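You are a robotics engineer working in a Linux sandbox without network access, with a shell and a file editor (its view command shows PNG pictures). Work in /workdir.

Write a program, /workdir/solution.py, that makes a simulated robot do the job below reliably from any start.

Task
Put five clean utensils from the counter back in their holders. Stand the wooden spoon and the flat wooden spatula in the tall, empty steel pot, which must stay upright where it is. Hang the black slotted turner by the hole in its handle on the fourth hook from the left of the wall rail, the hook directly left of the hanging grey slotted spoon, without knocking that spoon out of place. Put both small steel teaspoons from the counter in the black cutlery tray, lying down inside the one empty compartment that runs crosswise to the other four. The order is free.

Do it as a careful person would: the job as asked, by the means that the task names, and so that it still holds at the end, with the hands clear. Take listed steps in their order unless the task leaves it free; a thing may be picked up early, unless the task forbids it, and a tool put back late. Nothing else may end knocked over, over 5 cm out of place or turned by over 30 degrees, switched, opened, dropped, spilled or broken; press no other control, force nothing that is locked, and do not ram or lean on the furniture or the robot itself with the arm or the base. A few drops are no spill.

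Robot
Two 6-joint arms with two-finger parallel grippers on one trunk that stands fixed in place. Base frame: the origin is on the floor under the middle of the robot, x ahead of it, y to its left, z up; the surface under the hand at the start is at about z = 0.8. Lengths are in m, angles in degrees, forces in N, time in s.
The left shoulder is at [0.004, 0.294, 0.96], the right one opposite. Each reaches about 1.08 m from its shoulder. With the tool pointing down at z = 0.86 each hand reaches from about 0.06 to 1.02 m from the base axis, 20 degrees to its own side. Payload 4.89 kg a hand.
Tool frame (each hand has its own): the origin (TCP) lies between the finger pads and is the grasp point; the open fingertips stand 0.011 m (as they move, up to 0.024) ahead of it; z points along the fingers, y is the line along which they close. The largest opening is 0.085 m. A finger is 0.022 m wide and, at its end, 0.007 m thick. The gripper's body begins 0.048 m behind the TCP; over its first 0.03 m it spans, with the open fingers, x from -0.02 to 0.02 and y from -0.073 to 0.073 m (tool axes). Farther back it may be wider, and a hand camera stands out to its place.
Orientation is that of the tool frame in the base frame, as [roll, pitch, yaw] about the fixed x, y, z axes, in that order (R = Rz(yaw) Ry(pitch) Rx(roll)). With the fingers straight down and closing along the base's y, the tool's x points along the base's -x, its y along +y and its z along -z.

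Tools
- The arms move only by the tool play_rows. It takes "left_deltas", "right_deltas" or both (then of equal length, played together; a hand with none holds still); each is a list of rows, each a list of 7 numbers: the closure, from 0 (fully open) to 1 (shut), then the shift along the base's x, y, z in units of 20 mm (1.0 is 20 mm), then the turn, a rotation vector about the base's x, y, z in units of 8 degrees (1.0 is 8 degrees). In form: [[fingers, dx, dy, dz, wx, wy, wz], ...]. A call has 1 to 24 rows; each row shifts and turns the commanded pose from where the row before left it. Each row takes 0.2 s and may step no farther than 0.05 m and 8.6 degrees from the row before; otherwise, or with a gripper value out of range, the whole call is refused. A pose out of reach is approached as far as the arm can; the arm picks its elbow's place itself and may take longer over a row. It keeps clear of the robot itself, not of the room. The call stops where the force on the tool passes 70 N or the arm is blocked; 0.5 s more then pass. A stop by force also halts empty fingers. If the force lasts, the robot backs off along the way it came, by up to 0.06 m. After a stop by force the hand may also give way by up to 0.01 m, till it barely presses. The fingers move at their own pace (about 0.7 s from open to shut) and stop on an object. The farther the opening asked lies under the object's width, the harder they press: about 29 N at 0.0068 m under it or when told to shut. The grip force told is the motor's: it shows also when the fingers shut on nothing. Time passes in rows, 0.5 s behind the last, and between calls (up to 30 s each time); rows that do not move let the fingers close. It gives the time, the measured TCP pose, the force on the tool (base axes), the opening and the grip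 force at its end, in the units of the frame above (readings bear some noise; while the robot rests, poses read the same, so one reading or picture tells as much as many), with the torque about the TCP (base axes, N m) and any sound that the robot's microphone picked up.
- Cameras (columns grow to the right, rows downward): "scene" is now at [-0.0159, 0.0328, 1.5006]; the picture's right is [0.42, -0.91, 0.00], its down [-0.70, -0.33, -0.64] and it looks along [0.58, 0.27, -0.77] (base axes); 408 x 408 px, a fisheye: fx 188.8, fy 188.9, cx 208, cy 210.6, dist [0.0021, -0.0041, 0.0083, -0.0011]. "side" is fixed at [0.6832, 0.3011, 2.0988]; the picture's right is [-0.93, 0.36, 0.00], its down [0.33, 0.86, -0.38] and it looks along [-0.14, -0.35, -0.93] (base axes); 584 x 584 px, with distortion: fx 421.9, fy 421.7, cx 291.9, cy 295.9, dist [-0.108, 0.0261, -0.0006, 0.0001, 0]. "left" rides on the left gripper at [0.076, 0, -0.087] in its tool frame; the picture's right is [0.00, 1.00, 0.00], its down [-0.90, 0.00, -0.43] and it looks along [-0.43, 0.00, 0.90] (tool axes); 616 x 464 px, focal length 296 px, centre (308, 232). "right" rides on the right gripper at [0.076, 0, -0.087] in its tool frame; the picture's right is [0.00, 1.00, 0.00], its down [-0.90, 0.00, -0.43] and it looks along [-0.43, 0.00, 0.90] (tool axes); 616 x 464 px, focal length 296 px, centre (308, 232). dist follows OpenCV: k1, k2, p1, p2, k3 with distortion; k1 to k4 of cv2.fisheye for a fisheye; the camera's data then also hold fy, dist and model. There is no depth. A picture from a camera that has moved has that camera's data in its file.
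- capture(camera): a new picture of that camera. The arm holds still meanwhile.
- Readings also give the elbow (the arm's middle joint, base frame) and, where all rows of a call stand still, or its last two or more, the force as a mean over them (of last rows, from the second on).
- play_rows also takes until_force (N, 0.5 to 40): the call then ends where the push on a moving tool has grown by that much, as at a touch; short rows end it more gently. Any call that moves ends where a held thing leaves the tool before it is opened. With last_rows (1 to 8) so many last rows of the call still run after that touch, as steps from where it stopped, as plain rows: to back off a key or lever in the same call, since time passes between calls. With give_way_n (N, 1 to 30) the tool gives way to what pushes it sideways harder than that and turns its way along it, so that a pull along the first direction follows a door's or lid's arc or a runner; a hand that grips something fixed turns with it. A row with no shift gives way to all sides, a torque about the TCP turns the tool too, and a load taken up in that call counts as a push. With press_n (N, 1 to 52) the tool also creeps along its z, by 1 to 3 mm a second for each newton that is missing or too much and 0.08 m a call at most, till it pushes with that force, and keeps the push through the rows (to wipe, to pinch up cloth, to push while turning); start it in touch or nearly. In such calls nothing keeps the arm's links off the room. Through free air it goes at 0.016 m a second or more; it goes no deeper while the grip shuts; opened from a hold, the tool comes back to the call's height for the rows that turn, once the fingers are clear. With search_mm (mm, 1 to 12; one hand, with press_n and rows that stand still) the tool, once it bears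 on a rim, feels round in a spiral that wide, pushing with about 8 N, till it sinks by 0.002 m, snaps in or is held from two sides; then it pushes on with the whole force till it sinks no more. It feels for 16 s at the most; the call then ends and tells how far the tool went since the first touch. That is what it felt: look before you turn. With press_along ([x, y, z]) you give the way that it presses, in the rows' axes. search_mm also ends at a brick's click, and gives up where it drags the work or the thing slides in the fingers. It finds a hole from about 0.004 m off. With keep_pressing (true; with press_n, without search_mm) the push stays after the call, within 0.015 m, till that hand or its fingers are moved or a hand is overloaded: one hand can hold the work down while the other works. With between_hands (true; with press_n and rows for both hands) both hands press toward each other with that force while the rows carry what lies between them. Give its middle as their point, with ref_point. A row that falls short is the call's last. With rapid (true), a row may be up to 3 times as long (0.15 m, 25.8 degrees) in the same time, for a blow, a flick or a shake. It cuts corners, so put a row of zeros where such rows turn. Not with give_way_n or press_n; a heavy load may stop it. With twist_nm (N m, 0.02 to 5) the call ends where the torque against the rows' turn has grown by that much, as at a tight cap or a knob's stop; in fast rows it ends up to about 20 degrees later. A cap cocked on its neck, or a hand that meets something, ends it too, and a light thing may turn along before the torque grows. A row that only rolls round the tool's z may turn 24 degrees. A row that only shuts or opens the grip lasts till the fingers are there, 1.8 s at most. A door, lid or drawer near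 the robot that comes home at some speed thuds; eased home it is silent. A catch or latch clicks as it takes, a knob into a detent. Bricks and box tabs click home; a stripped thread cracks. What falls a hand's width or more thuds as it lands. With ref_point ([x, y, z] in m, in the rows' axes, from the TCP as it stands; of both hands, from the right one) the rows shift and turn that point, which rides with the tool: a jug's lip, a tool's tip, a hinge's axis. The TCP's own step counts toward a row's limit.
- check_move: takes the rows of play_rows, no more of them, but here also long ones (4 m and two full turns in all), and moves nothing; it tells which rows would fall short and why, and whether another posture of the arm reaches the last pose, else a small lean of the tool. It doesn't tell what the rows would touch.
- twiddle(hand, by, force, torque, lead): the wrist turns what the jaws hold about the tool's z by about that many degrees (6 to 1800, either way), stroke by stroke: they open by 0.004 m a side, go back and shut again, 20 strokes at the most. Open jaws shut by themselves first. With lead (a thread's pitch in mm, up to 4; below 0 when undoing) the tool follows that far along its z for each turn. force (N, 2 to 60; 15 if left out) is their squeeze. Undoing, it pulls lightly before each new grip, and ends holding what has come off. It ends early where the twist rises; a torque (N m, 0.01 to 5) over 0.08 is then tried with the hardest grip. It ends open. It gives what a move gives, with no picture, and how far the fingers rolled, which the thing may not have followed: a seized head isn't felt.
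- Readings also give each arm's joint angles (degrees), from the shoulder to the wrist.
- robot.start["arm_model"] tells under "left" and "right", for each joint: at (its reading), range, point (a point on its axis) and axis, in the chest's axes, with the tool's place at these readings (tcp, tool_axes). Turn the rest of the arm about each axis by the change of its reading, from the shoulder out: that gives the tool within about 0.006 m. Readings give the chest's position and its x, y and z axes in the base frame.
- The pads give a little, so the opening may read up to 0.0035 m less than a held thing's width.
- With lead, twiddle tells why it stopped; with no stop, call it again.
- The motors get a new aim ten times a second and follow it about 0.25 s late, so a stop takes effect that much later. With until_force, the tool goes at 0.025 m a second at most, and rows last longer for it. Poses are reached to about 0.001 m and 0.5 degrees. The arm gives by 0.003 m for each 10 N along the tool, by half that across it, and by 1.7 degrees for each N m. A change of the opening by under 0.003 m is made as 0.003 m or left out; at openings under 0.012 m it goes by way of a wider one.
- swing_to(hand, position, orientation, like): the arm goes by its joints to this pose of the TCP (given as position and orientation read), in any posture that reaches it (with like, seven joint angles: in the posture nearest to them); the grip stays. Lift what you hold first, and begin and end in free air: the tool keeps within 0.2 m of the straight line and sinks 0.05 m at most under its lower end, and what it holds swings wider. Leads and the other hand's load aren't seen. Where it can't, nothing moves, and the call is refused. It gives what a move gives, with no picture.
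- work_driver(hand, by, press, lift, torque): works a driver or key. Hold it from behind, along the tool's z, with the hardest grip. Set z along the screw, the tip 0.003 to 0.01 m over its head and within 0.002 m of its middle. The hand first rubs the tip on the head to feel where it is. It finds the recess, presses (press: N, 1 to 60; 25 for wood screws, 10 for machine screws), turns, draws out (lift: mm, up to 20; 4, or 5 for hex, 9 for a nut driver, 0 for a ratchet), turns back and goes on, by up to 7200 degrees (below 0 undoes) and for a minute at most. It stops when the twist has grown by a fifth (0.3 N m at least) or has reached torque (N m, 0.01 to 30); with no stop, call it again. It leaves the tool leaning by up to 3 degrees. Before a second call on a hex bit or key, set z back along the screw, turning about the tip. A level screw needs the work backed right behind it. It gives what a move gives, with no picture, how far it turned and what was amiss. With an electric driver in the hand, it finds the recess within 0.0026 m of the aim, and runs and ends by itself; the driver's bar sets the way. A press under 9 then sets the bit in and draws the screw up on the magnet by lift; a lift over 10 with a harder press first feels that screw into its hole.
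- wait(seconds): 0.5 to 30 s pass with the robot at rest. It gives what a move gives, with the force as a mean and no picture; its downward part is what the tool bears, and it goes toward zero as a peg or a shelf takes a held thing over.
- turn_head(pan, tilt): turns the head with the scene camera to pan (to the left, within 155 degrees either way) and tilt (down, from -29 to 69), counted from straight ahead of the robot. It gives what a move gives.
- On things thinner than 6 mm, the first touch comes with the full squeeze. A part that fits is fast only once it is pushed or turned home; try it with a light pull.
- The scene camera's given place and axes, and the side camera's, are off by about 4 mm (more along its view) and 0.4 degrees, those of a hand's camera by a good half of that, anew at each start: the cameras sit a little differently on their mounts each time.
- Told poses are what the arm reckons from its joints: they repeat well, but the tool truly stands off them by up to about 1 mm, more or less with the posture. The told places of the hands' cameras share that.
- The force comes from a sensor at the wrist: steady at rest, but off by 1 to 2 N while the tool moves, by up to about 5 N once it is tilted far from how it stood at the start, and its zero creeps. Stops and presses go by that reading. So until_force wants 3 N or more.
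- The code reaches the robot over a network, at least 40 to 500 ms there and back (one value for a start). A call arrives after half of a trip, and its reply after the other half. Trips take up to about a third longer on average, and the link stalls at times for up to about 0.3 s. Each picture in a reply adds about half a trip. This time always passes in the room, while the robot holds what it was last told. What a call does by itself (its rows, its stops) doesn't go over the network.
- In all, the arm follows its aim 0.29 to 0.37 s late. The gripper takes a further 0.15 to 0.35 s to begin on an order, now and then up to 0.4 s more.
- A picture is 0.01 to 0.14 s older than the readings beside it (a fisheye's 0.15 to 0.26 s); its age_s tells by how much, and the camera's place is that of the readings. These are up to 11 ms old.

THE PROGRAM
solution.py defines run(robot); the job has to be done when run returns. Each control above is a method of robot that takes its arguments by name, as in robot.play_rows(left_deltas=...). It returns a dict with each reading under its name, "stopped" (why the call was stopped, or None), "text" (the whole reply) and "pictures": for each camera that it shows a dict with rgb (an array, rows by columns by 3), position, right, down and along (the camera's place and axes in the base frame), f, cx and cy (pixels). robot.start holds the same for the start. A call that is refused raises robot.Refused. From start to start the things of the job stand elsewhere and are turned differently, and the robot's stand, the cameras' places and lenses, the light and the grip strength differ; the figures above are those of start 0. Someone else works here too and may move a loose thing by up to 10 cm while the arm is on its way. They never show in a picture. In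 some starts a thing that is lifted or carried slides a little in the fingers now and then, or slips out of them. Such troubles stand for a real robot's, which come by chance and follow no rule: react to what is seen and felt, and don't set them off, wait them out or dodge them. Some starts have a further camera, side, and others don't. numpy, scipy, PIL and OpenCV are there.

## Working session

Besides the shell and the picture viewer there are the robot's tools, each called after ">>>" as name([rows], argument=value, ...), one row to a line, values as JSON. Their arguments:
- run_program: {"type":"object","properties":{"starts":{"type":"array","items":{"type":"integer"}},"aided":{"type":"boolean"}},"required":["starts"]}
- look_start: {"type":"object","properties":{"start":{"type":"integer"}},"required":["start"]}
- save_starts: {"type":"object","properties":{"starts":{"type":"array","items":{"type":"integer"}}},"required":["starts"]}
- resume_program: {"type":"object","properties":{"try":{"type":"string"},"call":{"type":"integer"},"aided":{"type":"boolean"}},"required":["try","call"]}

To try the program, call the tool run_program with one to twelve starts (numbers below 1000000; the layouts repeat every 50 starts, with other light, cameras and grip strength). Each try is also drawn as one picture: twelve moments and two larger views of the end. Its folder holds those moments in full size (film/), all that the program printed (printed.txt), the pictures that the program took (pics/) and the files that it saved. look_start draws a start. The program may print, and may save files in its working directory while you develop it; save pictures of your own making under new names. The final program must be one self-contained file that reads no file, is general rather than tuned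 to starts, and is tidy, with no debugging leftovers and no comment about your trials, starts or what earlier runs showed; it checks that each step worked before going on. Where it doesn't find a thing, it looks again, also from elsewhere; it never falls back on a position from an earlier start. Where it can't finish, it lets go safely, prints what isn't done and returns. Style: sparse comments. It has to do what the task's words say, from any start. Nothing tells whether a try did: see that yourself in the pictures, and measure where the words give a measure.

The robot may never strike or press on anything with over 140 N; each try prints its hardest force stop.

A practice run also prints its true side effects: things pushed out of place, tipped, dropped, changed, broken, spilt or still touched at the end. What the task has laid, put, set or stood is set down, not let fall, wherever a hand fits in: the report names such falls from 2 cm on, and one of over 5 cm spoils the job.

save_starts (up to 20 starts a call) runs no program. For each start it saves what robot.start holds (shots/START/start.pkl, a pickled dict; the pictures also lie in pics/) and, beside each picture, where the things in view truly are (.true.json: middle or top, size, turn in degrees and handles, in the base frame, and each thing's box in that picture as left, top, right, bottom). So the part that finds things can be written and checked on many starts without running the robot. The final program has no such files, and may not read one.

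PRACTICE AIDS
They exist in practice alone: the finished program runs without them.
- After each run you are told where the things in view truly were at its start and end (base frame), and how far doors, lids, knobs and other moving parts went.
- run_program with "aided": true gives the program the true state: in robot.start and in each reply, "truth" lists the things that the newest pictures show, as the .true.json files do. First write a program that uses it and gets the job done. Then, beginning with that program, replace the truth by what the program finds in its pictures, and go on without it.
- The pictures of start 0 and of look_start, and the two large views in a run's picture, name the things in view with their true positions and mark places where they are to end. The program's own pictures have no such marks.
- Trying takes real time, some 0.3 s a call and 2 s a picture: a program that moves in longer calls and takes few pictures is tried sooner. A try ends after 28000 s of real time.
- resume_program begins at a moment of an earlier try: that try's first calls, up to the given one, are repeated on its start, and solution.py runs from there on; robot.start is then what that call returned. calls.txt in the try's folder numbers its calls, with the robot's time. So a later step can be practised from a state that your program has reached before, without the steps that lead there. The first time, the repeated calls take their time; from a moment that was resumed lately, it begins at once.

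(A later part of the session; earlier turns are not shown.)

>>> run_program(starts=[9,13,15,16,17,18,19,21,22,23])

```text
start 9: the program ran to its end; ended at 758 s after 285 calls; force stops 0; side effects: none; picture: runs/018_start9/film.png
truly, at the start (base frame, m): wooden spoon middle [0.37, 0.12, 0.808], turned -90.0 degrees; oil pot top [0.501, 0.254, 0.804], turned -136.0 degrees; wooden spatula middle [0.29, 0.12, 0.806], turned -90.0 degrees; turner middle [0.59, -0.01, 0.81], turned 180.0 degrees; fourth utensil rail hook top [0.937, -0.057, 1.405], turned -90.0 degrees; teaspoon middle [0.607, 0.107, 0.807], turned -175.0 degrees; cutlery tray top [0.44, -0.092, 0.804], turned 0.0 degrees; teaspoon middle [0.666, -0.256, 0.807], turned -121.0 degrees; slotted spoon middle [0.938, -0.15, 1.247], turned 173.0 degrees
truly, at the end (base frame, m): wooden spoon middle [0.538, 0.26, 0.931], turned -171.0 degrees; oil pot top [0.499, 0.254, 0.804], turned -137.0 degrees; wooden spatula middle [0.546, 0.235, 0.915], turned 162.0 degrees; turner middle [0.939, -0.057, 1.246], turned -3.0 degrees; fourth utensil rail hook top [0.937, -0.057, 1.405], turned -90.0 degrees; teaspoon middle [0.48, -0.094, 0.811], turned -171.0 degrees; cutlery tray top [0.44, -0.092, 0.804], turned 0.0 degrees; teaspoon middle [0.401, -0.092, 0.811], turned -175.0 degrees; slotted spoon middle [0.938, -0.15, 1.247], turned 173.0 degrees; right burner knob middle [0.561, 0.557, 0.858], turned to -0.0 degrees (shut 0.0, open 170.0); middle burner knob middle [0.567, 0.72, 0.858], turned to -0.0 degrees (shut 0.0, open 170.0); fried drumstick middle [0.615, 0.788, 0.936], turned -90.0 degrees; pan support middle [0.682, 0.511, 0.912], turned -94.0 degrees; fried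 thigh middle [0.666, 0.739, 0.938], turned -90.0 degrees; sponge middle [0.538, -0.445, 0.816]; mesh colander middle [0.659, 0.798, 0.945], turned -90.0 degrees
truly, parts that move: right burner knob turns from 0 (shut) to 170 (open) degrees: -0 at the start, -0 to -0 on the way, -0 at the end; middle burner knob turns from 0 (shut) to 170 (open) degrees: -0 at the start, -0 to -0 on the way, -0 at the end; kitchen scale tare button slides from 0 (shut) to 2 (open) mm: -0 at the start, -0 to -0 on the way, -0 at the end; top right unit drawer slides from 0 (shut) to 595 (open) mm: 0 at the start, 0 to 0 on the way, 0 at the end; socket switch turns from -7 (shut) to 7 (open) degrees: -7 at the start, -7 to -7 on the way, -7 at the end; second socket switch turns from -7 (shut) to 7 (open) degrees: 7 at the start, 7 to 7 on the way, 7 at the end
Done: the turner on its hook
Setback: the teaspoon slipped out
Done: both teaspoons in the tray
Setback: the wooden spatula slipped out
Setback: the wooden spoon slipped out
Done: the wooden spoon and spatula in the pot

start 13: the program ran to its end; ended at 636 s after 266 calls; force stops 0; side effects: none; picture: runs/018_start13/film.png
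truly, at the start (base frame, m): wooden spoon middle [0.37, 0.07, 0.808], turned -90.0 degrees; oil pot top [0.501, 0.147, 0.804], turned 42.0 degrees; wooden spatula middle [0.29, 0.07, 0.806], turned -90.0 degrees; turner middle [0.59, -0.06, 0.81], turned 180.0 degrees; fourth utensil rail hook top [0.937, -0.107, 1.405], turned -90.0 degrees; teaspoon middle [0.55, 0.03, 0.807], turned 180.0 degrees; cutlery tray top [0.44, -0.142, 0.804], turned 0.0 degrees; teaspoon middle [0.644, -0.342, 0.807], turned 92.0 degrees; slotted spoon middle [0.938, -0.2, 1.247], turned 173.0 degrees
truly, at the end (base frame, m): wooden spoon middle [0.538, 0.139, 0.933], turned 176.0 degrees; oil pot top [0.5, 0.147, 0.804], turned 42.0 degrees; wooden spatula middle [0.544, 0.125, 0.914], turned 156.0 degrees; turner middle [0.94, -0.107, 1.246], turned -3.0 degrees; fourth utensil rail hook top [0.937, -0.107, 1.405], turned -90.0 degrees; teaspoon middle [0.402, -0.144, 0.811], turned -174.0 degrees; cutlery tray top [0.44, -0.142, 0.804], turned 0.0 degrees; teaspoon middle [0.48, -0.145, 0.811], turned -169.0 degrees; slotted spoon middle [0.938, -0.2, 1.247], turned 173.0 degrees; right burner knob middle [0.561, 0.507, 0.858], turned to -0.0 degrees (shut 0.0, open 170.0); middle burner knob middle [0.567, 0.67, 0.858], turned to -0.0 degrees (shut 0.0, open 170.0); fried drumstick middle [0.615, 0.738, 0.936], turned -90.0 degrees; fried thigh middle [0.666, 0.689, 0.938], turned -90.0 degrees; sponge middle [0.538, -0.495, 0.816]; mesh colander middle [0.659, 0.748, 0.945], turned -90.0 degrees; pan support middle [0.682, 0.461, 0.912], turned -94.0 degrees
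truly, parts that move: right burner knob turns from 0 (shut) to 170 (open) degrees: -0 at the start, -0 to -0 on the way, -0 at the end; middle burner knob turns from 0 (shut) to 170 (open) degrees: -0 at the start, -0 to -0 on the way, -0 at the end; top right unit drawer slides from 0 (shut) to 595 (open) mm: 0 at the start, 0 to 0 on the way, 0 at the end; socket switch turns from -7 (shut) to 7 (open) degrees: -7 at the start, -7 to -7 on the way, -7 at the end; second socket switch turns from -7 (shut) to 7 (open) degrees: 7 at the start, 7 to 7 on the way, 7 at the end; kitchen scale tare button slides from 0 (shut) to 2 (open) mm: -0 at the start, -0 to -0 on the way, -0 at the end
Done: the turner on its hook
Setback: the teaspoon is not where it was
Setback: the teaspoon is not where it was
Done: both teaspoons in the tray
Setback: the wooden spatula slipped out
Done: the wooden spoon and spatula in the pot

start 15: the program ran to its end; ended at 484 s after 181 calls; force stops 0; side effects: none; picture: runs/018_start15/film.png
truly, at the start (base frame, m): wooden spoon middle [0.32, 0.17, 0.808], turned -90.0 degrees; oil pot top [0.475, 0.304, 0.804], turned -112.0 degrees; wooden spatula middle [0.24, 0.17, 0.806], turned -90.0 degrees; turner middle [0.54, 0.04, 0.81], turned -180.0 degrees; fourth utensil rail hook top [0.887, -0.007, 1.405], turned -90.0 degrees; teaspoon middle [0.454, 0.116, 0.807], turned -8.0 degrees; cutlery tray top [0.39, -0.042, 0.804], turned 0.0 degrees; teaspoon middle [0.638, -0.066, 0.807], turned 5.0 degrees; slotted spoon middle [0.888, -0.1, 1.247], turned 173.0 degrees; soup spoon middle [0.505, -0.243, 0.813], turned -96.0 degrees; spoon middle [0.436, -0.243, 0.813], turned -96.0 degrees; sponge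 middle [0.488, -0.395, 0.816]; soup spoon middle [0.479, -0.183, 0.813], turned 84.0 degrees; cutlery tray middle [0.39, -0.18, 0.825], turned 0.0 degrees; spoon middle [0.412, -0.183, 0.813], turned 84.0 degrees
truly, at the end (base frame, m): wooden spoon middle [0.512, 0.311, 0.932], turned -168.0 degrees; oil pot top [0.474, 0.304, 0.804], turned -112.0 degrees; wooden spatula middle [0.522, 0.295, 0.914], turned 172.0 degrees; turner middle [0.891, -0.007, 1.246], turned -6.0 degrees; fourth utensil rail hook top [0.887, -0.007, 1.405], turned -90.0 degrees; teaspoon middle [0.429, -0.043, 0.811], turned 5.0 degrees; cutlery tray top [0.39, -0.042, 0.804], turned 0.0 degrees; teaspoon middle [0.35, -0.041, 0.811], turned 10.0 degrees; slotted spoon middle [0.888, -0.1, 1.247], turned 173.0 degrees; right burner knob middle [0.511, 0.607, 0.858], turned to -0.0 degrees (shut 0.0, open 170.0); pan support middle [0.632, 0.561, 0.912], turned -94.0 degrees; middle burner knob middle [0.517, 0.77, 0.858], turned to -0.0 degrees (shut 0.0, open 170.0); fried thigh middle [0.615, 0.789, 0.938], turned -90.0 degrees; fried drumstick middle [0.565, 0.838, 0.936], turned -90.0 degrees; sponge middle [0.488, -0.395, 0.816]; onion sliver middle [0.673, 0.697, 0.896], turned 82.0 degrees
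truly, parts that move: right burner knob turns from 0 (shut) to 170 (open) degrees: -0 at the start, -0 to -0 on the way, -0 at the end; middle burner knob turns from 0 (shut) to 170 (open) degrees: -0 at the start, -0 to -0 on the way, -0 at the end; kitchen scale tare button slides from 0 (shut) to 2 (open) mm: -0 at the start, -0 to -0 on the way, -0 at the end; second socket switch turns from -7 (shut) to 7 (open) degrees: 7 at the start, 7 to 7 on the way, 7 at the end; socket switch turns from -7 (shut) to 7 (open) degrees: -7 at the start, -7 to -7 on the way, -7 at the end; top right unit drawer slides from 0 (shut) to 595 (open) mm: 0 at the start, 0 to 0 on the way, 0 at the end
Done: the turner on its hook
Done: both teaspoons in the tray
Done: the wooden spoon and spatula in the pot

start 16: the program ran to its end; ended at 462 s after 187 calls; force stops 0; side effects: none; picture: runs/018_start16/film.png
truly, at the start (base frame, m): wooden spoon middle [0.377, 0.151, 0.808], turned -94.0 degrees; oil pot top [0.63, 0.195, 0.804], turned -87.0 degrees; wooden spatula middle [0.29, 0.12, 0.806], turned -90.0 degrees; turner middle [0.59, -0.01, 0.81], turned -180.0 degrees; fourth utensil rail hook top [0.937, -0.057, 1.405], turned -90.0 degrees; teaspoon middle [0.491, 0.288, 0.807], turned -68.0 degrees; cutlery tray top [0.44, -0.092, 0.804], turned 0.0 degrees; teaspoon middle [0.661, -0.245, 0.807], turned 46.0 degrees; slotted spoon middle [0.938, -0.15, 1.247], turned 173.0 degrees
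truly, at the end (base frame, m): wooden spoon middle [0.671, 0.196, 0.934], turned -174.0 degrees; oil pot top [0.63, 0.195, 0.804], turned -87.0 degrees; wooden spatula middle [0.677, 0.18, 0.914], turned 167.0 degrees; turner middle [0.938, -0.057, 1.246], turned 16.0 degrees; fourth utensil rail hook top [0.937, -0.057, 1.405], turned -90.0 degrees; teaspoon middle [0.403, -0.091, 0.811], turned -174.0 degrees; cutlery tray top [0.44, -0.092, 0.804], turned 0.0 degrees; teaspoon middle [0.484, -0.093, 0.811], turned -170.0 degrees; slotted spoon middle [0.938, -0.15, 1.247], turned 173.0 degrees; right burner knob middle [0.561, 0.557, 0.858], turned to -0.0 degrees (shut 0.0, open 170.0); middle burner knob middle [0.567, 0.72, 0.858], turned to -0.0 degrees (shut 0.0, open 170.0); fried drumstick middle [0.615, 0.788, 0.936], turned -90.0 degrees; pan support middle [0.682, 0.511, 0.912], turned -94.0 degrees; sponge middle [0.538, -0.445, 0.816]; fried thigh middle [0.665, 0.739, 0.938], turned -90.0 degrees; mesh colander middle [0.659, 0.798, 0.945], turned -90.0 degrees
truly, parts that move: right burner knob turns from 0 (shut) to 170 (open) degrees: -0 at the start, -0 to -0 on the way, -0 at the end; middle burner knob turns from 0 (shut) to 170 (open) degrees: -0 at the start, -0 to -0 on the way, -0 at the end; top right unit drawer slides from 0 (shut) to 595 (open) mm: 0 at the start, 0 to 0 on the way, 0 at the end; socket switch turns from -7 (shut) to 7 (open) degrees: -7 at the start, -7 to -7 on the way, -7 at the end; second socket switch turns from -7 (shut) to 7 (open) degrees: 7 at the start, 7 to 7 on the way, 7 at the end; kitchen scale tare button slides from 0 (shut) to 2 (open) mm: -0 at the start, -0 to -0 on the way, -0 at the end
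Done: the turner on its hook
Done: both teaspoons in the tray
Done: the wooden spoon and spatula in the pot

start 17: the program ran to its end; ended at 484 s after 183 calls; force stops 0; side effects: none; picture: runs/018_start17/film.png
truly, at the start (base frame, m): wooden spoon middle [0.32, 0.07, 0.808], turned -90.0 degrees; oil pot top [0.463, 0.229, 0.804], turned 16.0 degrees; wooden spatula middle [0.24, 0.07, 0.806], turned -90.0 degrees; turner middle [0.54, -0.06, 0.81], turned 180.0 degrees; fourth utensil rail hook top [0.887, -0.107, 1.405], turned -90.0 degrees; teaspoon middle [0.65, 0.129, 0.807], turned -71.0 degrees; cutlery tray top [0.39, -0.142, 0.804], turned 0.0 degrees; teaspoon middle [0.588, -0.309, 0.807], turned -69.0 degrees; slotted spoon middle [0.888, -0.2, 1.247], turned 173.0 degrees
truly, at the end (base frame, m): wooden spoon middle [0.501, 0.229, 0.931], turned -177.0 degrees; oil pot top [0.463, 0.229, 0.804], turned 16.0 degrees; wooden spatula middle [0.51, 0.213, 0.915], turned 163.0 degrees; turner middle [0.889, -0.107, 1.246], turned -12.0 degrees; fourth utensil rail hook top [0.887, -0.107, 1.405], turned -90.0 degrees; teaspoon middle [0.43, -0.145, 0.812], turned -173.0 degrees; cutlery tray top [0.39, -0.142, 0.804], turned 0.0 degrees; teaspoon middle [0.352, -0.143, 0.811], turned -175.0 degrees; slotted spoon middle [0.888, -0.2, 1.247], turned 173.0 degrees; right burner knob middle [0.511, 0.507, 0.858], turned to -0.0 degrees (shut 0.0, open 170.0); fried drumstick middle [0.565, 0.738, 0.936], turned -90.0 degrees; middle burner knob middle [0.517, 0.67, 0.858], turned to -0.0 degrees (shut 0.0, open 170.0); fried thigh middle [0.616, 0.689, 0.938], turned -90.0 degrees; mesh colander middle [0.609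, 0.748, 0.945], turned -90.0 degrees; sponge middle [0.488, -0.495, 0.816]; pan support middle [0.632, 0.461, 0.912], turned -94.0 degrees
truly, parts that move: right burner knob turns from 0 (shut) to 170 (open) degrees: -0 at the start, -0 to -0 on the way, -0 at the end; middle burner knob turns from 0 (shut) to 170 (open) degrees: -0 at the start, -0 to -0 on the way, -0 at the end; socket switch turns from -7 (shut) to 7 (open) degrees: -7 at the start, -7 to -7 on the way, -7 at the end; second socket switch turns from -7 (shut) to 7 (open) degrees: 7 at the start, 7 to 7 on the way, 7 at the end; top right unit drawer slides from 0 (shut) to 595 (open) mm: 0 at the start, 0 to 0 on the way, 0 at the end; kitchen scale tare button slides from 0 (shut) to 2 (open) mm: -0 at the start, -0 to -0 on the way, -0 at the end
Done: the turner on its hook
Done: both teaspoons in the tray
Done: the wooden spoon and spatula in the pot

start 18: the program ran to its end; ended at 464 s after 216 calls; force stops 0; side effects: none; picture: runs/018_start18/film.png
truly, at the start (base frame, m): wooden spoon middle [0.32, 0.07, 0.808], turned -90.0 degrees; oil pot top [0.537, 0.197, 0.804], turned -26.0 degrees; wooden spatula middle [0.236, 0.11, 0.806], turned 89.0 degrees; turner middle [0.54, -0.06, 0.81], turned -180.0 degrees; fourth utensil rail hook top [0.887, -0.107, 1.405], turned -90.0 degrees; teaspoon middle [0.523, 0.06, 0.807], turned -179.0 degrees; cutlery tray top [0.39, -0.142, 0.804], turned 0.0 degrees; teaspoon middle [0.602, -0.221, 0.807], turned 79.0 degrees; slotted spoon middle [0.888, -0.2, 1.247], turned 173.0 degrees
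truly, at the end (base frame, m): wooden spoon middle [0.576, 0.196, 0.933], turned -177.0 degrees; oil pot top [0.537, 0.197, 0.804], turned -26.0 degrees; wooden spatula middle [0.583, 0.18, 0.914], turned 163.0 degrees; turner middle [0.89, -0.107, 1.246], turned 4.0 degrees; fourth utensil rail hook top [0.887, -0.107, 1.405], turned -90.0 degrees; teaspoon middle [0.35, -0.127, 0.811], turned -168.0 degrees; cutlery tray top [0.39, -0.142, 0.804], turned 0.0 degrees; teaspoon middle [0.43, -0.14, 0.811], turned 176.0 degrees; slotted spoon middle [0.888, -0.2, 1.247], turned 173.0 degrees; right burner knob middle [0.511, 0.507, 0.858], turned to -0.0 degrees (shut 0.0, open 170.0); fried drumstick middle [0.565, 0.738, 0.936], turned -90.0 degrees; middle burner knob middle [0.517, 0.67, 0.858], turned to -0.0 degrees (shut 0.0, open 170.0); fried thigh middle [0.615, 0.689, 0.938], turned -90.0 degrees; mesh colander middle [0.609, 0.748, 0.945], turned -90.0 degrees; sponge middle [0.488, -0.495, 0.816]; pan support middle [0.632, 0.461, 0.912], turned -94.0 degrees
truly, parts that move: right burner knob turns from 0 (shut) to 170 (open) degrees: -0 at the start, -0 to -0 on the way, -0 at the end; middle burner knob turns from 0 (shut) to 170 (open) degrees: -0 at the start, -0 to -0 on the way, -0 at the end; socket switch turns from -7 (shut) to 7 (open) degrees: -7 at the start, -7 to -7 on the way, -7 at the end; top right unit drawer slides from 0 (shut) to 595 (open) mm: 0 at the start, 0 to 0 on the way, 0 at the end; kitchen scale tare button slides from 0 (shut) to 2 (open) mm: -0 at the start, -0 to -0 on the way, -0 at the end
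Done: the turner on its hook
Setback: the teaspoon slipped out
Done: both teaspoons in the tray
Done: the wooden spoon and spatula in the pot

start 19: the program ran to its end; ended at 414 s after 182 calls; force stops 0; side effects: none; picture: runs/018_start19/film.png
truly, at the start (base frame, m): wooden spoon middle [0.32, 0.12, 0.808], turned -90.0 degrees; oil pot top [0.575, 0.259, 0.804], turned 22.0 degrees; wooden spatula middle [0.24, 0.12, 0.806], turned -90.0 degrees; turner middle [0.54, -0.01, 0.81], turned -180.0 degrees; fourth utensil rail hook top [0.887, -0.057, 1.405], turned -90.0 degrees; teaspoon middle [0.539, 0.09, 0.807], turned -168.0 degrees; cutlery tray top [0.39, -0.092, 0.804], turned 0.0 degrees; teaspoon middle [0.646, -0.231, 0.807], turned 97.0 degrees; slotted spoon middle [0.888, -0.15, 1.247], turned 173.0 degrees
truly, at the end (base frame, m): wooden spoon middle [0.615, 0.263, 0.933], turned -170.0 degrees; oil pot top [0.575, 0.259, 0.804], turned 22.0 degrees; wooden spatula middle [0.623, 0.247, 0.914], turned 170.0 degrees; turner middle [0.889, -0.057, 1.246], turned -2.0 degrees; fourth utensil rail hook top [0.887, -0.057, 1.405], turned -90.0 degrees; teaspoon middle [0.353, -0.092, 0.811], turned -175.0 degrees; cutlery tray top [0.39, -0.092, 0.804], turned 0.0 degrees; teaspoon middle [0.429, -0.095, 0.812], turned -171.0 degrees; slotted spoon middle [0.888, -0.15, 1.247], turned 173.0 degrees; right burner knob middle [0.511, 0.557, 0.858], turned to -0.0 degrees (shut 0.0, open 170.0); middle burner knob middle [0.517, 0.72, 0.858], turned to -0.0 degrees (shut 0.0, open 170.0); pan support middle [0.632, 0.511, 0.912], turned -94.0 degrees; fried thigh middle [0.615, 0.739, 0.938], turned -90.0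 degrees; fried drumstick middle [0.565, 0.788, 0.936], turned -90.0 degrees; sponge middle [0.488, -0.445, 0.816]; mesh colander middle [0.609, 0.798, 0.945], turned -90.0 degrees
truly, parts that move: right burner knob turns from 0 (shut) to 170 (open) degrees: -0 at the start, -0 to -0 on the way, -0 at the end; middle burner knob turns from 0 (shut) to 170 (open) degrees: -0 at the start, -0 to -0 on the way, -0 at the end; socket switch turns from -7 (shut) to 7 (open) degrees: -7 at the start, -7 to -7 on the way, -7 at the end; second socket switch turns from -7 (shut) to 7 (open) degrees: 7 at the start, 7 to 7 on the way, 7 at the end; kitchen scale tare button slides from 0 (shut) to 2 (open) mm: -0 at the start, -0 to -0 on the way, -0 at the end; top right unit drawer slides from 0 (shut) to 595 (open) mm: 0 at the start, 0 to 0 on the way, 0 at the end
Done: the turner on its hook
Done: both teaspoons in the tray
Done: the wooden spoon and spatula in the pot

start 21: the program ran to its end; ended at 500 s after 215 calls; force stops 0; side effects: none; picture: runs/018_start21/film.png
truly, at the start (base frame, m): wooden spoon middle [0.32, 0.12, 0.808], turned -90.0 degrees; oil pot top [0.448, 0.258, 0.804], turned -24.0 degrees; wooden spatula middle [0.225, 0.122, 0.806], turned 91.0 degrees; turner middle [0.54, -0.01, 0.81], turned -180.0 degrees; fourth utensil rail hook top [0.887, -0.057, 1.405], turned -90.0 degrees; teaspoon middle [0.433, 0.121, 0.807], turned 5.0 degrees; cutlery tray top [0.39, -0.092, 0.804], turned 0.0 degrees; teaspoon middle [0.602, -0.134, 0.807], turned -102.0 degrees; slotted spoon middle [0.888, -0.15, 1.247], turned 173.0 degrees
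truly, at the end (base frame, m): wooden spoon middle [0.486, 0.257, 0.934], turned -175.0 degrees; oil pot top [0.447, 0.258, 0.804], turned -24.0 degrees; wooden spatula middle [0.494, 0.241, 0.914], turned 165.0 degrees; turner middle [0.889, -0.057, 1.246], turned 4.0 degrees; fourth utensil rail hook top [0.887, -0.057, 1.405], turned -90.0 degrees; teaspoon middle [0.427, -0.096, 0.811], turned -170.0 degrees; cutlery tray top [0.39, -0.092, 0.804], turned 0.0 degrees; teaspoon middle [0.354, -0.092, 0.811], turned -175.0 degrees; slotted spoon middle [0.888, -0.15, 1.247], turned 173.0 degrees; right burner knob middle [0.511, 0.557, 0.858], turned to -0.0 degrees (shut 0.0, open 170.0); pan support middle [0.632, 0.511, 0.912], turned -94.0 degrees; fried thigh middle [0.615, 0.739, 0.938], turned -90.0 degrees; fried drumstick middle [0.565, 0.788, 0.936], turned -90.0 degrees; sponge middle [0.488, -0.445, 0.816]; mesh colander middle [0.609, 0.798, 0.945], turned -90.0 degrees; onion sliver middle [0.673, 0.647, 0.896], turned 82.0 degrees
truly, parts that move: right burner knob turns from 0 (shut) to 170 (open) degrees: -0 at the start, -0 to -0 on the way, -0 at the end; middle burner knob turns from 0 (shut) to 170 (open) degrees: -0 at the start, -0 to -0 on the way, -0 at the end; socket switch turns from -7 (shut) to 7 (open) degrees: -7 at the start, -7 to -7 on the way, -7 at the end; second socket switch turns from -7 (shut) to 7 (open) degrees: 7 at the start, 7 to 7 on the way, 7 at the end; kitchen scale tare button slides from 0 (shut) to 2 (open) mm: -0 at the start, -0 to -0 on the way, -0 at the end; top right unit drawer slides from 0 (shut) to 595 (open) mm: 0 at the start, 0 to 0 on the way, 0 at the end; second right unit drawer slides from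 0 (shut) to 595 (open) mm: 0 at the start, 0 to 0 on the way, 0 at the end
Done: the turner on its hook
Done: both teaspoons in the tray
Setback: the wooden spatula slipped out
Done: the wooden spoon and spatula in the pot

start 22: the program ran to its end; ended at 1125 s after 469 calls; force stops 0; side effects: none; picture: runs/018_start22/film.png
truly, at the start (base frame, m): wooden spoon middle [0.37, 0.17, 0.808], turned -90.0 degrees; oil pot top [0.622, 0.318, 0.804], turned -142.0 degrees; wooden spatula middle [0.276, 0.27, 0.806], turned 90.0 degrees; turner middle [0.59, 0.04, 0.81], turned -180.0 degrees; fourth utensil rail hook top [0.937, -0.007, 1.405], turned -90.0 degrees; teaspoon middle [0.656, 0.158, 0.807], turned -9.0 degrees; cutlery tray top [0.44, -0.042, 0.804], turned 0.0 degrees; teaspoon middle [0.659, -0.151, 0.807], turned -95.0 degrees; slotted spoon middle [0.938, -0.1, 1.247], turned 173.0 degrees; spoon middle [0.486, -0.243, 0.813], turned -96.0 degrees; soup spoon middle [0.555, -0.243, 0.813], turned -96.0 degrees; sponge middle [0.538, -0.395, 0.816]; cutlery tray middle [0.44, -0.18, 0.825], turned 0.0 degrees; fork middle [0.419, -0.213, 0.815], turned 89.0 degrees; soup spoon middle [0.529, -0.183, 0.813], turned 84.0 degrees; spoon middle [0.462, -0.183, 0.813], turned 84.0 degrees
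truly, at the end (base frame, m): wooden spoon middle [0.368, 0.174, 0.808], turned -90.0 degrees; oil pot top [0.621, 0.318, 0.804], turned -143.0 degrees; wooden spatula middle [0.67, 0.312, 0.914], turned 177.0 degrees; turner middle [0.939, -0.007, 1.246], turned -4.0 degrees; fourth utensil rail hook top [0.937, -0.007, 1.405], turned -90.0 degrees; teaspoon middle [0.476, -0.043, 0.811], turned 5.0 degrees; cutlery tray top [0.44, -0.042, 0.804], turned 0.0 degrees; teaspoon middle [0.404, -0.041, 0.811], turned -174.0 degrees; slotted spoon middle [0.938, -0.1, 1.247], turned 173.0 degrees; right burner knob middle [0.561, 0.607, 0.858], turned to -0.0 degrees (shut 0.0, open 170.0); pan support middle [0.682, 0.561, 0.912], turned -94.0 degrees; sponge middle [0.538, -0.395, 0.816]; fried thigh middle [0.665, 0.789, 0.938], turned -90.0 degrees; mesh colander middle [0.659, 0.848, 0.945], turned -90.0 degrees
truly, parts that move: right burner knob turns from 0 (shut) to 170 (open) degrees: -0 at the start, -0 to -0 on the way, -0 at the end; middle burner knob turns from 0 (shut) to 170 (open) degrees: -0 at the start, -0 to -0 on the way, -0 at the end; kitchen scale tare button slides from 0 (shut) to 2 (open) mm: -0 at the start, -0 to -0 on the way, -0 at the end; second socket switch turns from -7 (shut) to 7 (open) degrees: 7 at the start, 7 to 7 on the way, 7 at the end; top right unit drawer slides from 0 (shut) to 595 (open) mm: 0 at the start, 0 to 0 on the way, 0 at the end
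Done: the turner on its hook
Setback: no teaspoon is in sight
Done: both teaspoons in the tray
Setback: the right arm did not get through: it fell short
Setback: the right arm did not get through: it fell short
Setback: the right arm did not get through: it fell short
Setback: the right arm did not get through: it fell short
Setback: the right arm did not get through: it fell short
Setback: the right arm did not get through: it fell short
Setback: the right arm did not get through: it fell short
Not done: the wooden spoon and spatula in the pot

start 23: the program ran to its end; ended at 450 s after 181 calls; force stops 0; side effects: none; picture: runs/018_start23/film.png
truly, at the start (base frame, m): wooden spoon middle [0.32, 0.17, 0.808], turned -90.0 degrees; oil pot top [0.464, 0.292, 0.804], turned -124.0 degrees; wooden spatula middle [0.24, 0.17, 0.806], turned -90.0 degrees; turner middle [0.54, 0.04, 0.81], turned -180.0 degrees; fourth utensil rail hook top [0.887, -0.007, 1.405], turned -90.0 degrees; teaspoon middle [0.601, 0.137, 0.807], turned 170.0 degrees; cutlery tray top [0.39, -0.042, 0.804], turned 0.0 degrees; teaspoon middle [0.591, -0.176, 0.807], turned 108.0 degrees; slotted spoon middle [0.888, -0.1, 1.247], turned 173.0 degrees; soup spoon middle [0.505, -0.243, 0.813], turned -96.0 degrees; spoon middle [0.436, -0.243, 0.813], turned -96.0 degrees; sponge middle [0.488, -0.395, 0.816]; soup spoon middle [0.479, -0.183, 0.813], turned 84.0 degrees; cutlery tray middle [0.39, -0.18, 0.825], turned 0.0 degrees; spoon middle [0.412, -0.183, 0.813], turned 84.0 degrees
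truly, at the end (base frame, m): wooden spoon middle [0.502, 0.297, 0.932], turned -170.0 degrees; oil pot top [0.463, 0.292, 0.804], turned -123.0 degrees; wooden spatula middle [0.512, 0.282, 0.914], turned 171.0 degrees; turner middle [0.889, -0.007, 1.246], turned -12.0 degrees; fourth utensil rail hook top [0.887, -0.007, 1.405], turned -90.0 degrees; teaspoon middle [0.353, -0.042, 0.811], turned -175.0 degrees; cutlery tray top [0.39, -0.042, 0.804], turned 0.0 degrees; teaspoon middle [0.429, -0.044, 0.812], turned -170.0 degrees; slotted spoon middle [0.888, -0.1, 1.247], turned 173.0 degrees; right burner knob middle [0.511, 0.607, 0.858], turned to -0.0 degrees (shut 0.0, open 170.0); pan support middle [0.632, 0.561, 0.912], turned -94.0 degrees; middle burner knob middle [0.517, 0.77, 0.858], turned to -0.0 degrees (shut 0.0, open 170.0); fried thigh middle [0.615, 0.789, 0.938], turned -90.0 degrees; fried drumstick middle [0.565, 0.838, 0.936], turned -90.0 degrees; sponge middle [0.488, -0.395, 0.816]; onion sliver middle [0.673, 0.697, 0.896], turned 82.0 degrees
truly, parts that move: right burner knob turns from 0 (shut) to 170 (open) degrees: -0 at the start, -0 to -0 on the way, -0 at the end; middle burner knob turns from 0 (shut) to 170 (open) degrees: -0 at the start, -0 to -0 on the way, -0 at the end; kitchen scale tare button slides from 0 (shut) to 2 (open) mm: -0 at the start, -0 to -0 on the way, -0 at the end; socket switch turns from -7 (shut) to 7 (open) degrees: -7 at the start, -7 to -7 on the way, -7 at the end; second socket switch turns from -7 (shut) to 7 (open) degrees: 7 at the start, 7 to 7 on the way, 7 at the end; top right unit drawer slides from 0 (shut) to 595 (open) mm: 0 at the start, 0 to 0 on the way, 0 at the end
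Done: the turner on its hook
Done: both teaspoons in the tray
Done: the wooden spoon and spatula in the pot
```

```bash
cd /workdir; ls; ls runs; wc -l src/*.py
```

```text
dev
pics
runs
shots
solution.py
src
start0
view
003_start0
004_start0
005_start0
006_start0
007_start0
008_start0
008_start1
008_start11
008_start15
008_start16
008_start20
008_start3
008_start33
008_start38
008_start4
008_start5
008_start7
009_start0
010_start0
011_start0
012_start0
013_start0
014_start1
014_start2
014_start3
014_start4
014_start5
014_start6
015_start11
015_start14
015_start20
015_start38
015_start7
015_start8
016_start14
016_start5
017_start10
017_start12
017_start14
017_start20
018_start13
018_start15
018_start16
018_start17
018_start18
018_start19
018_start21
018_start22
018_start23
018_start9
   77 src/a_core.py
  126 src/b_arm.py
  130 src/c_shapes.py
  166 src/d_view.py
   64 src/e_grasp.py
  401 src/f_job.py
   67 src/x_dbg.py
 1031 total
```

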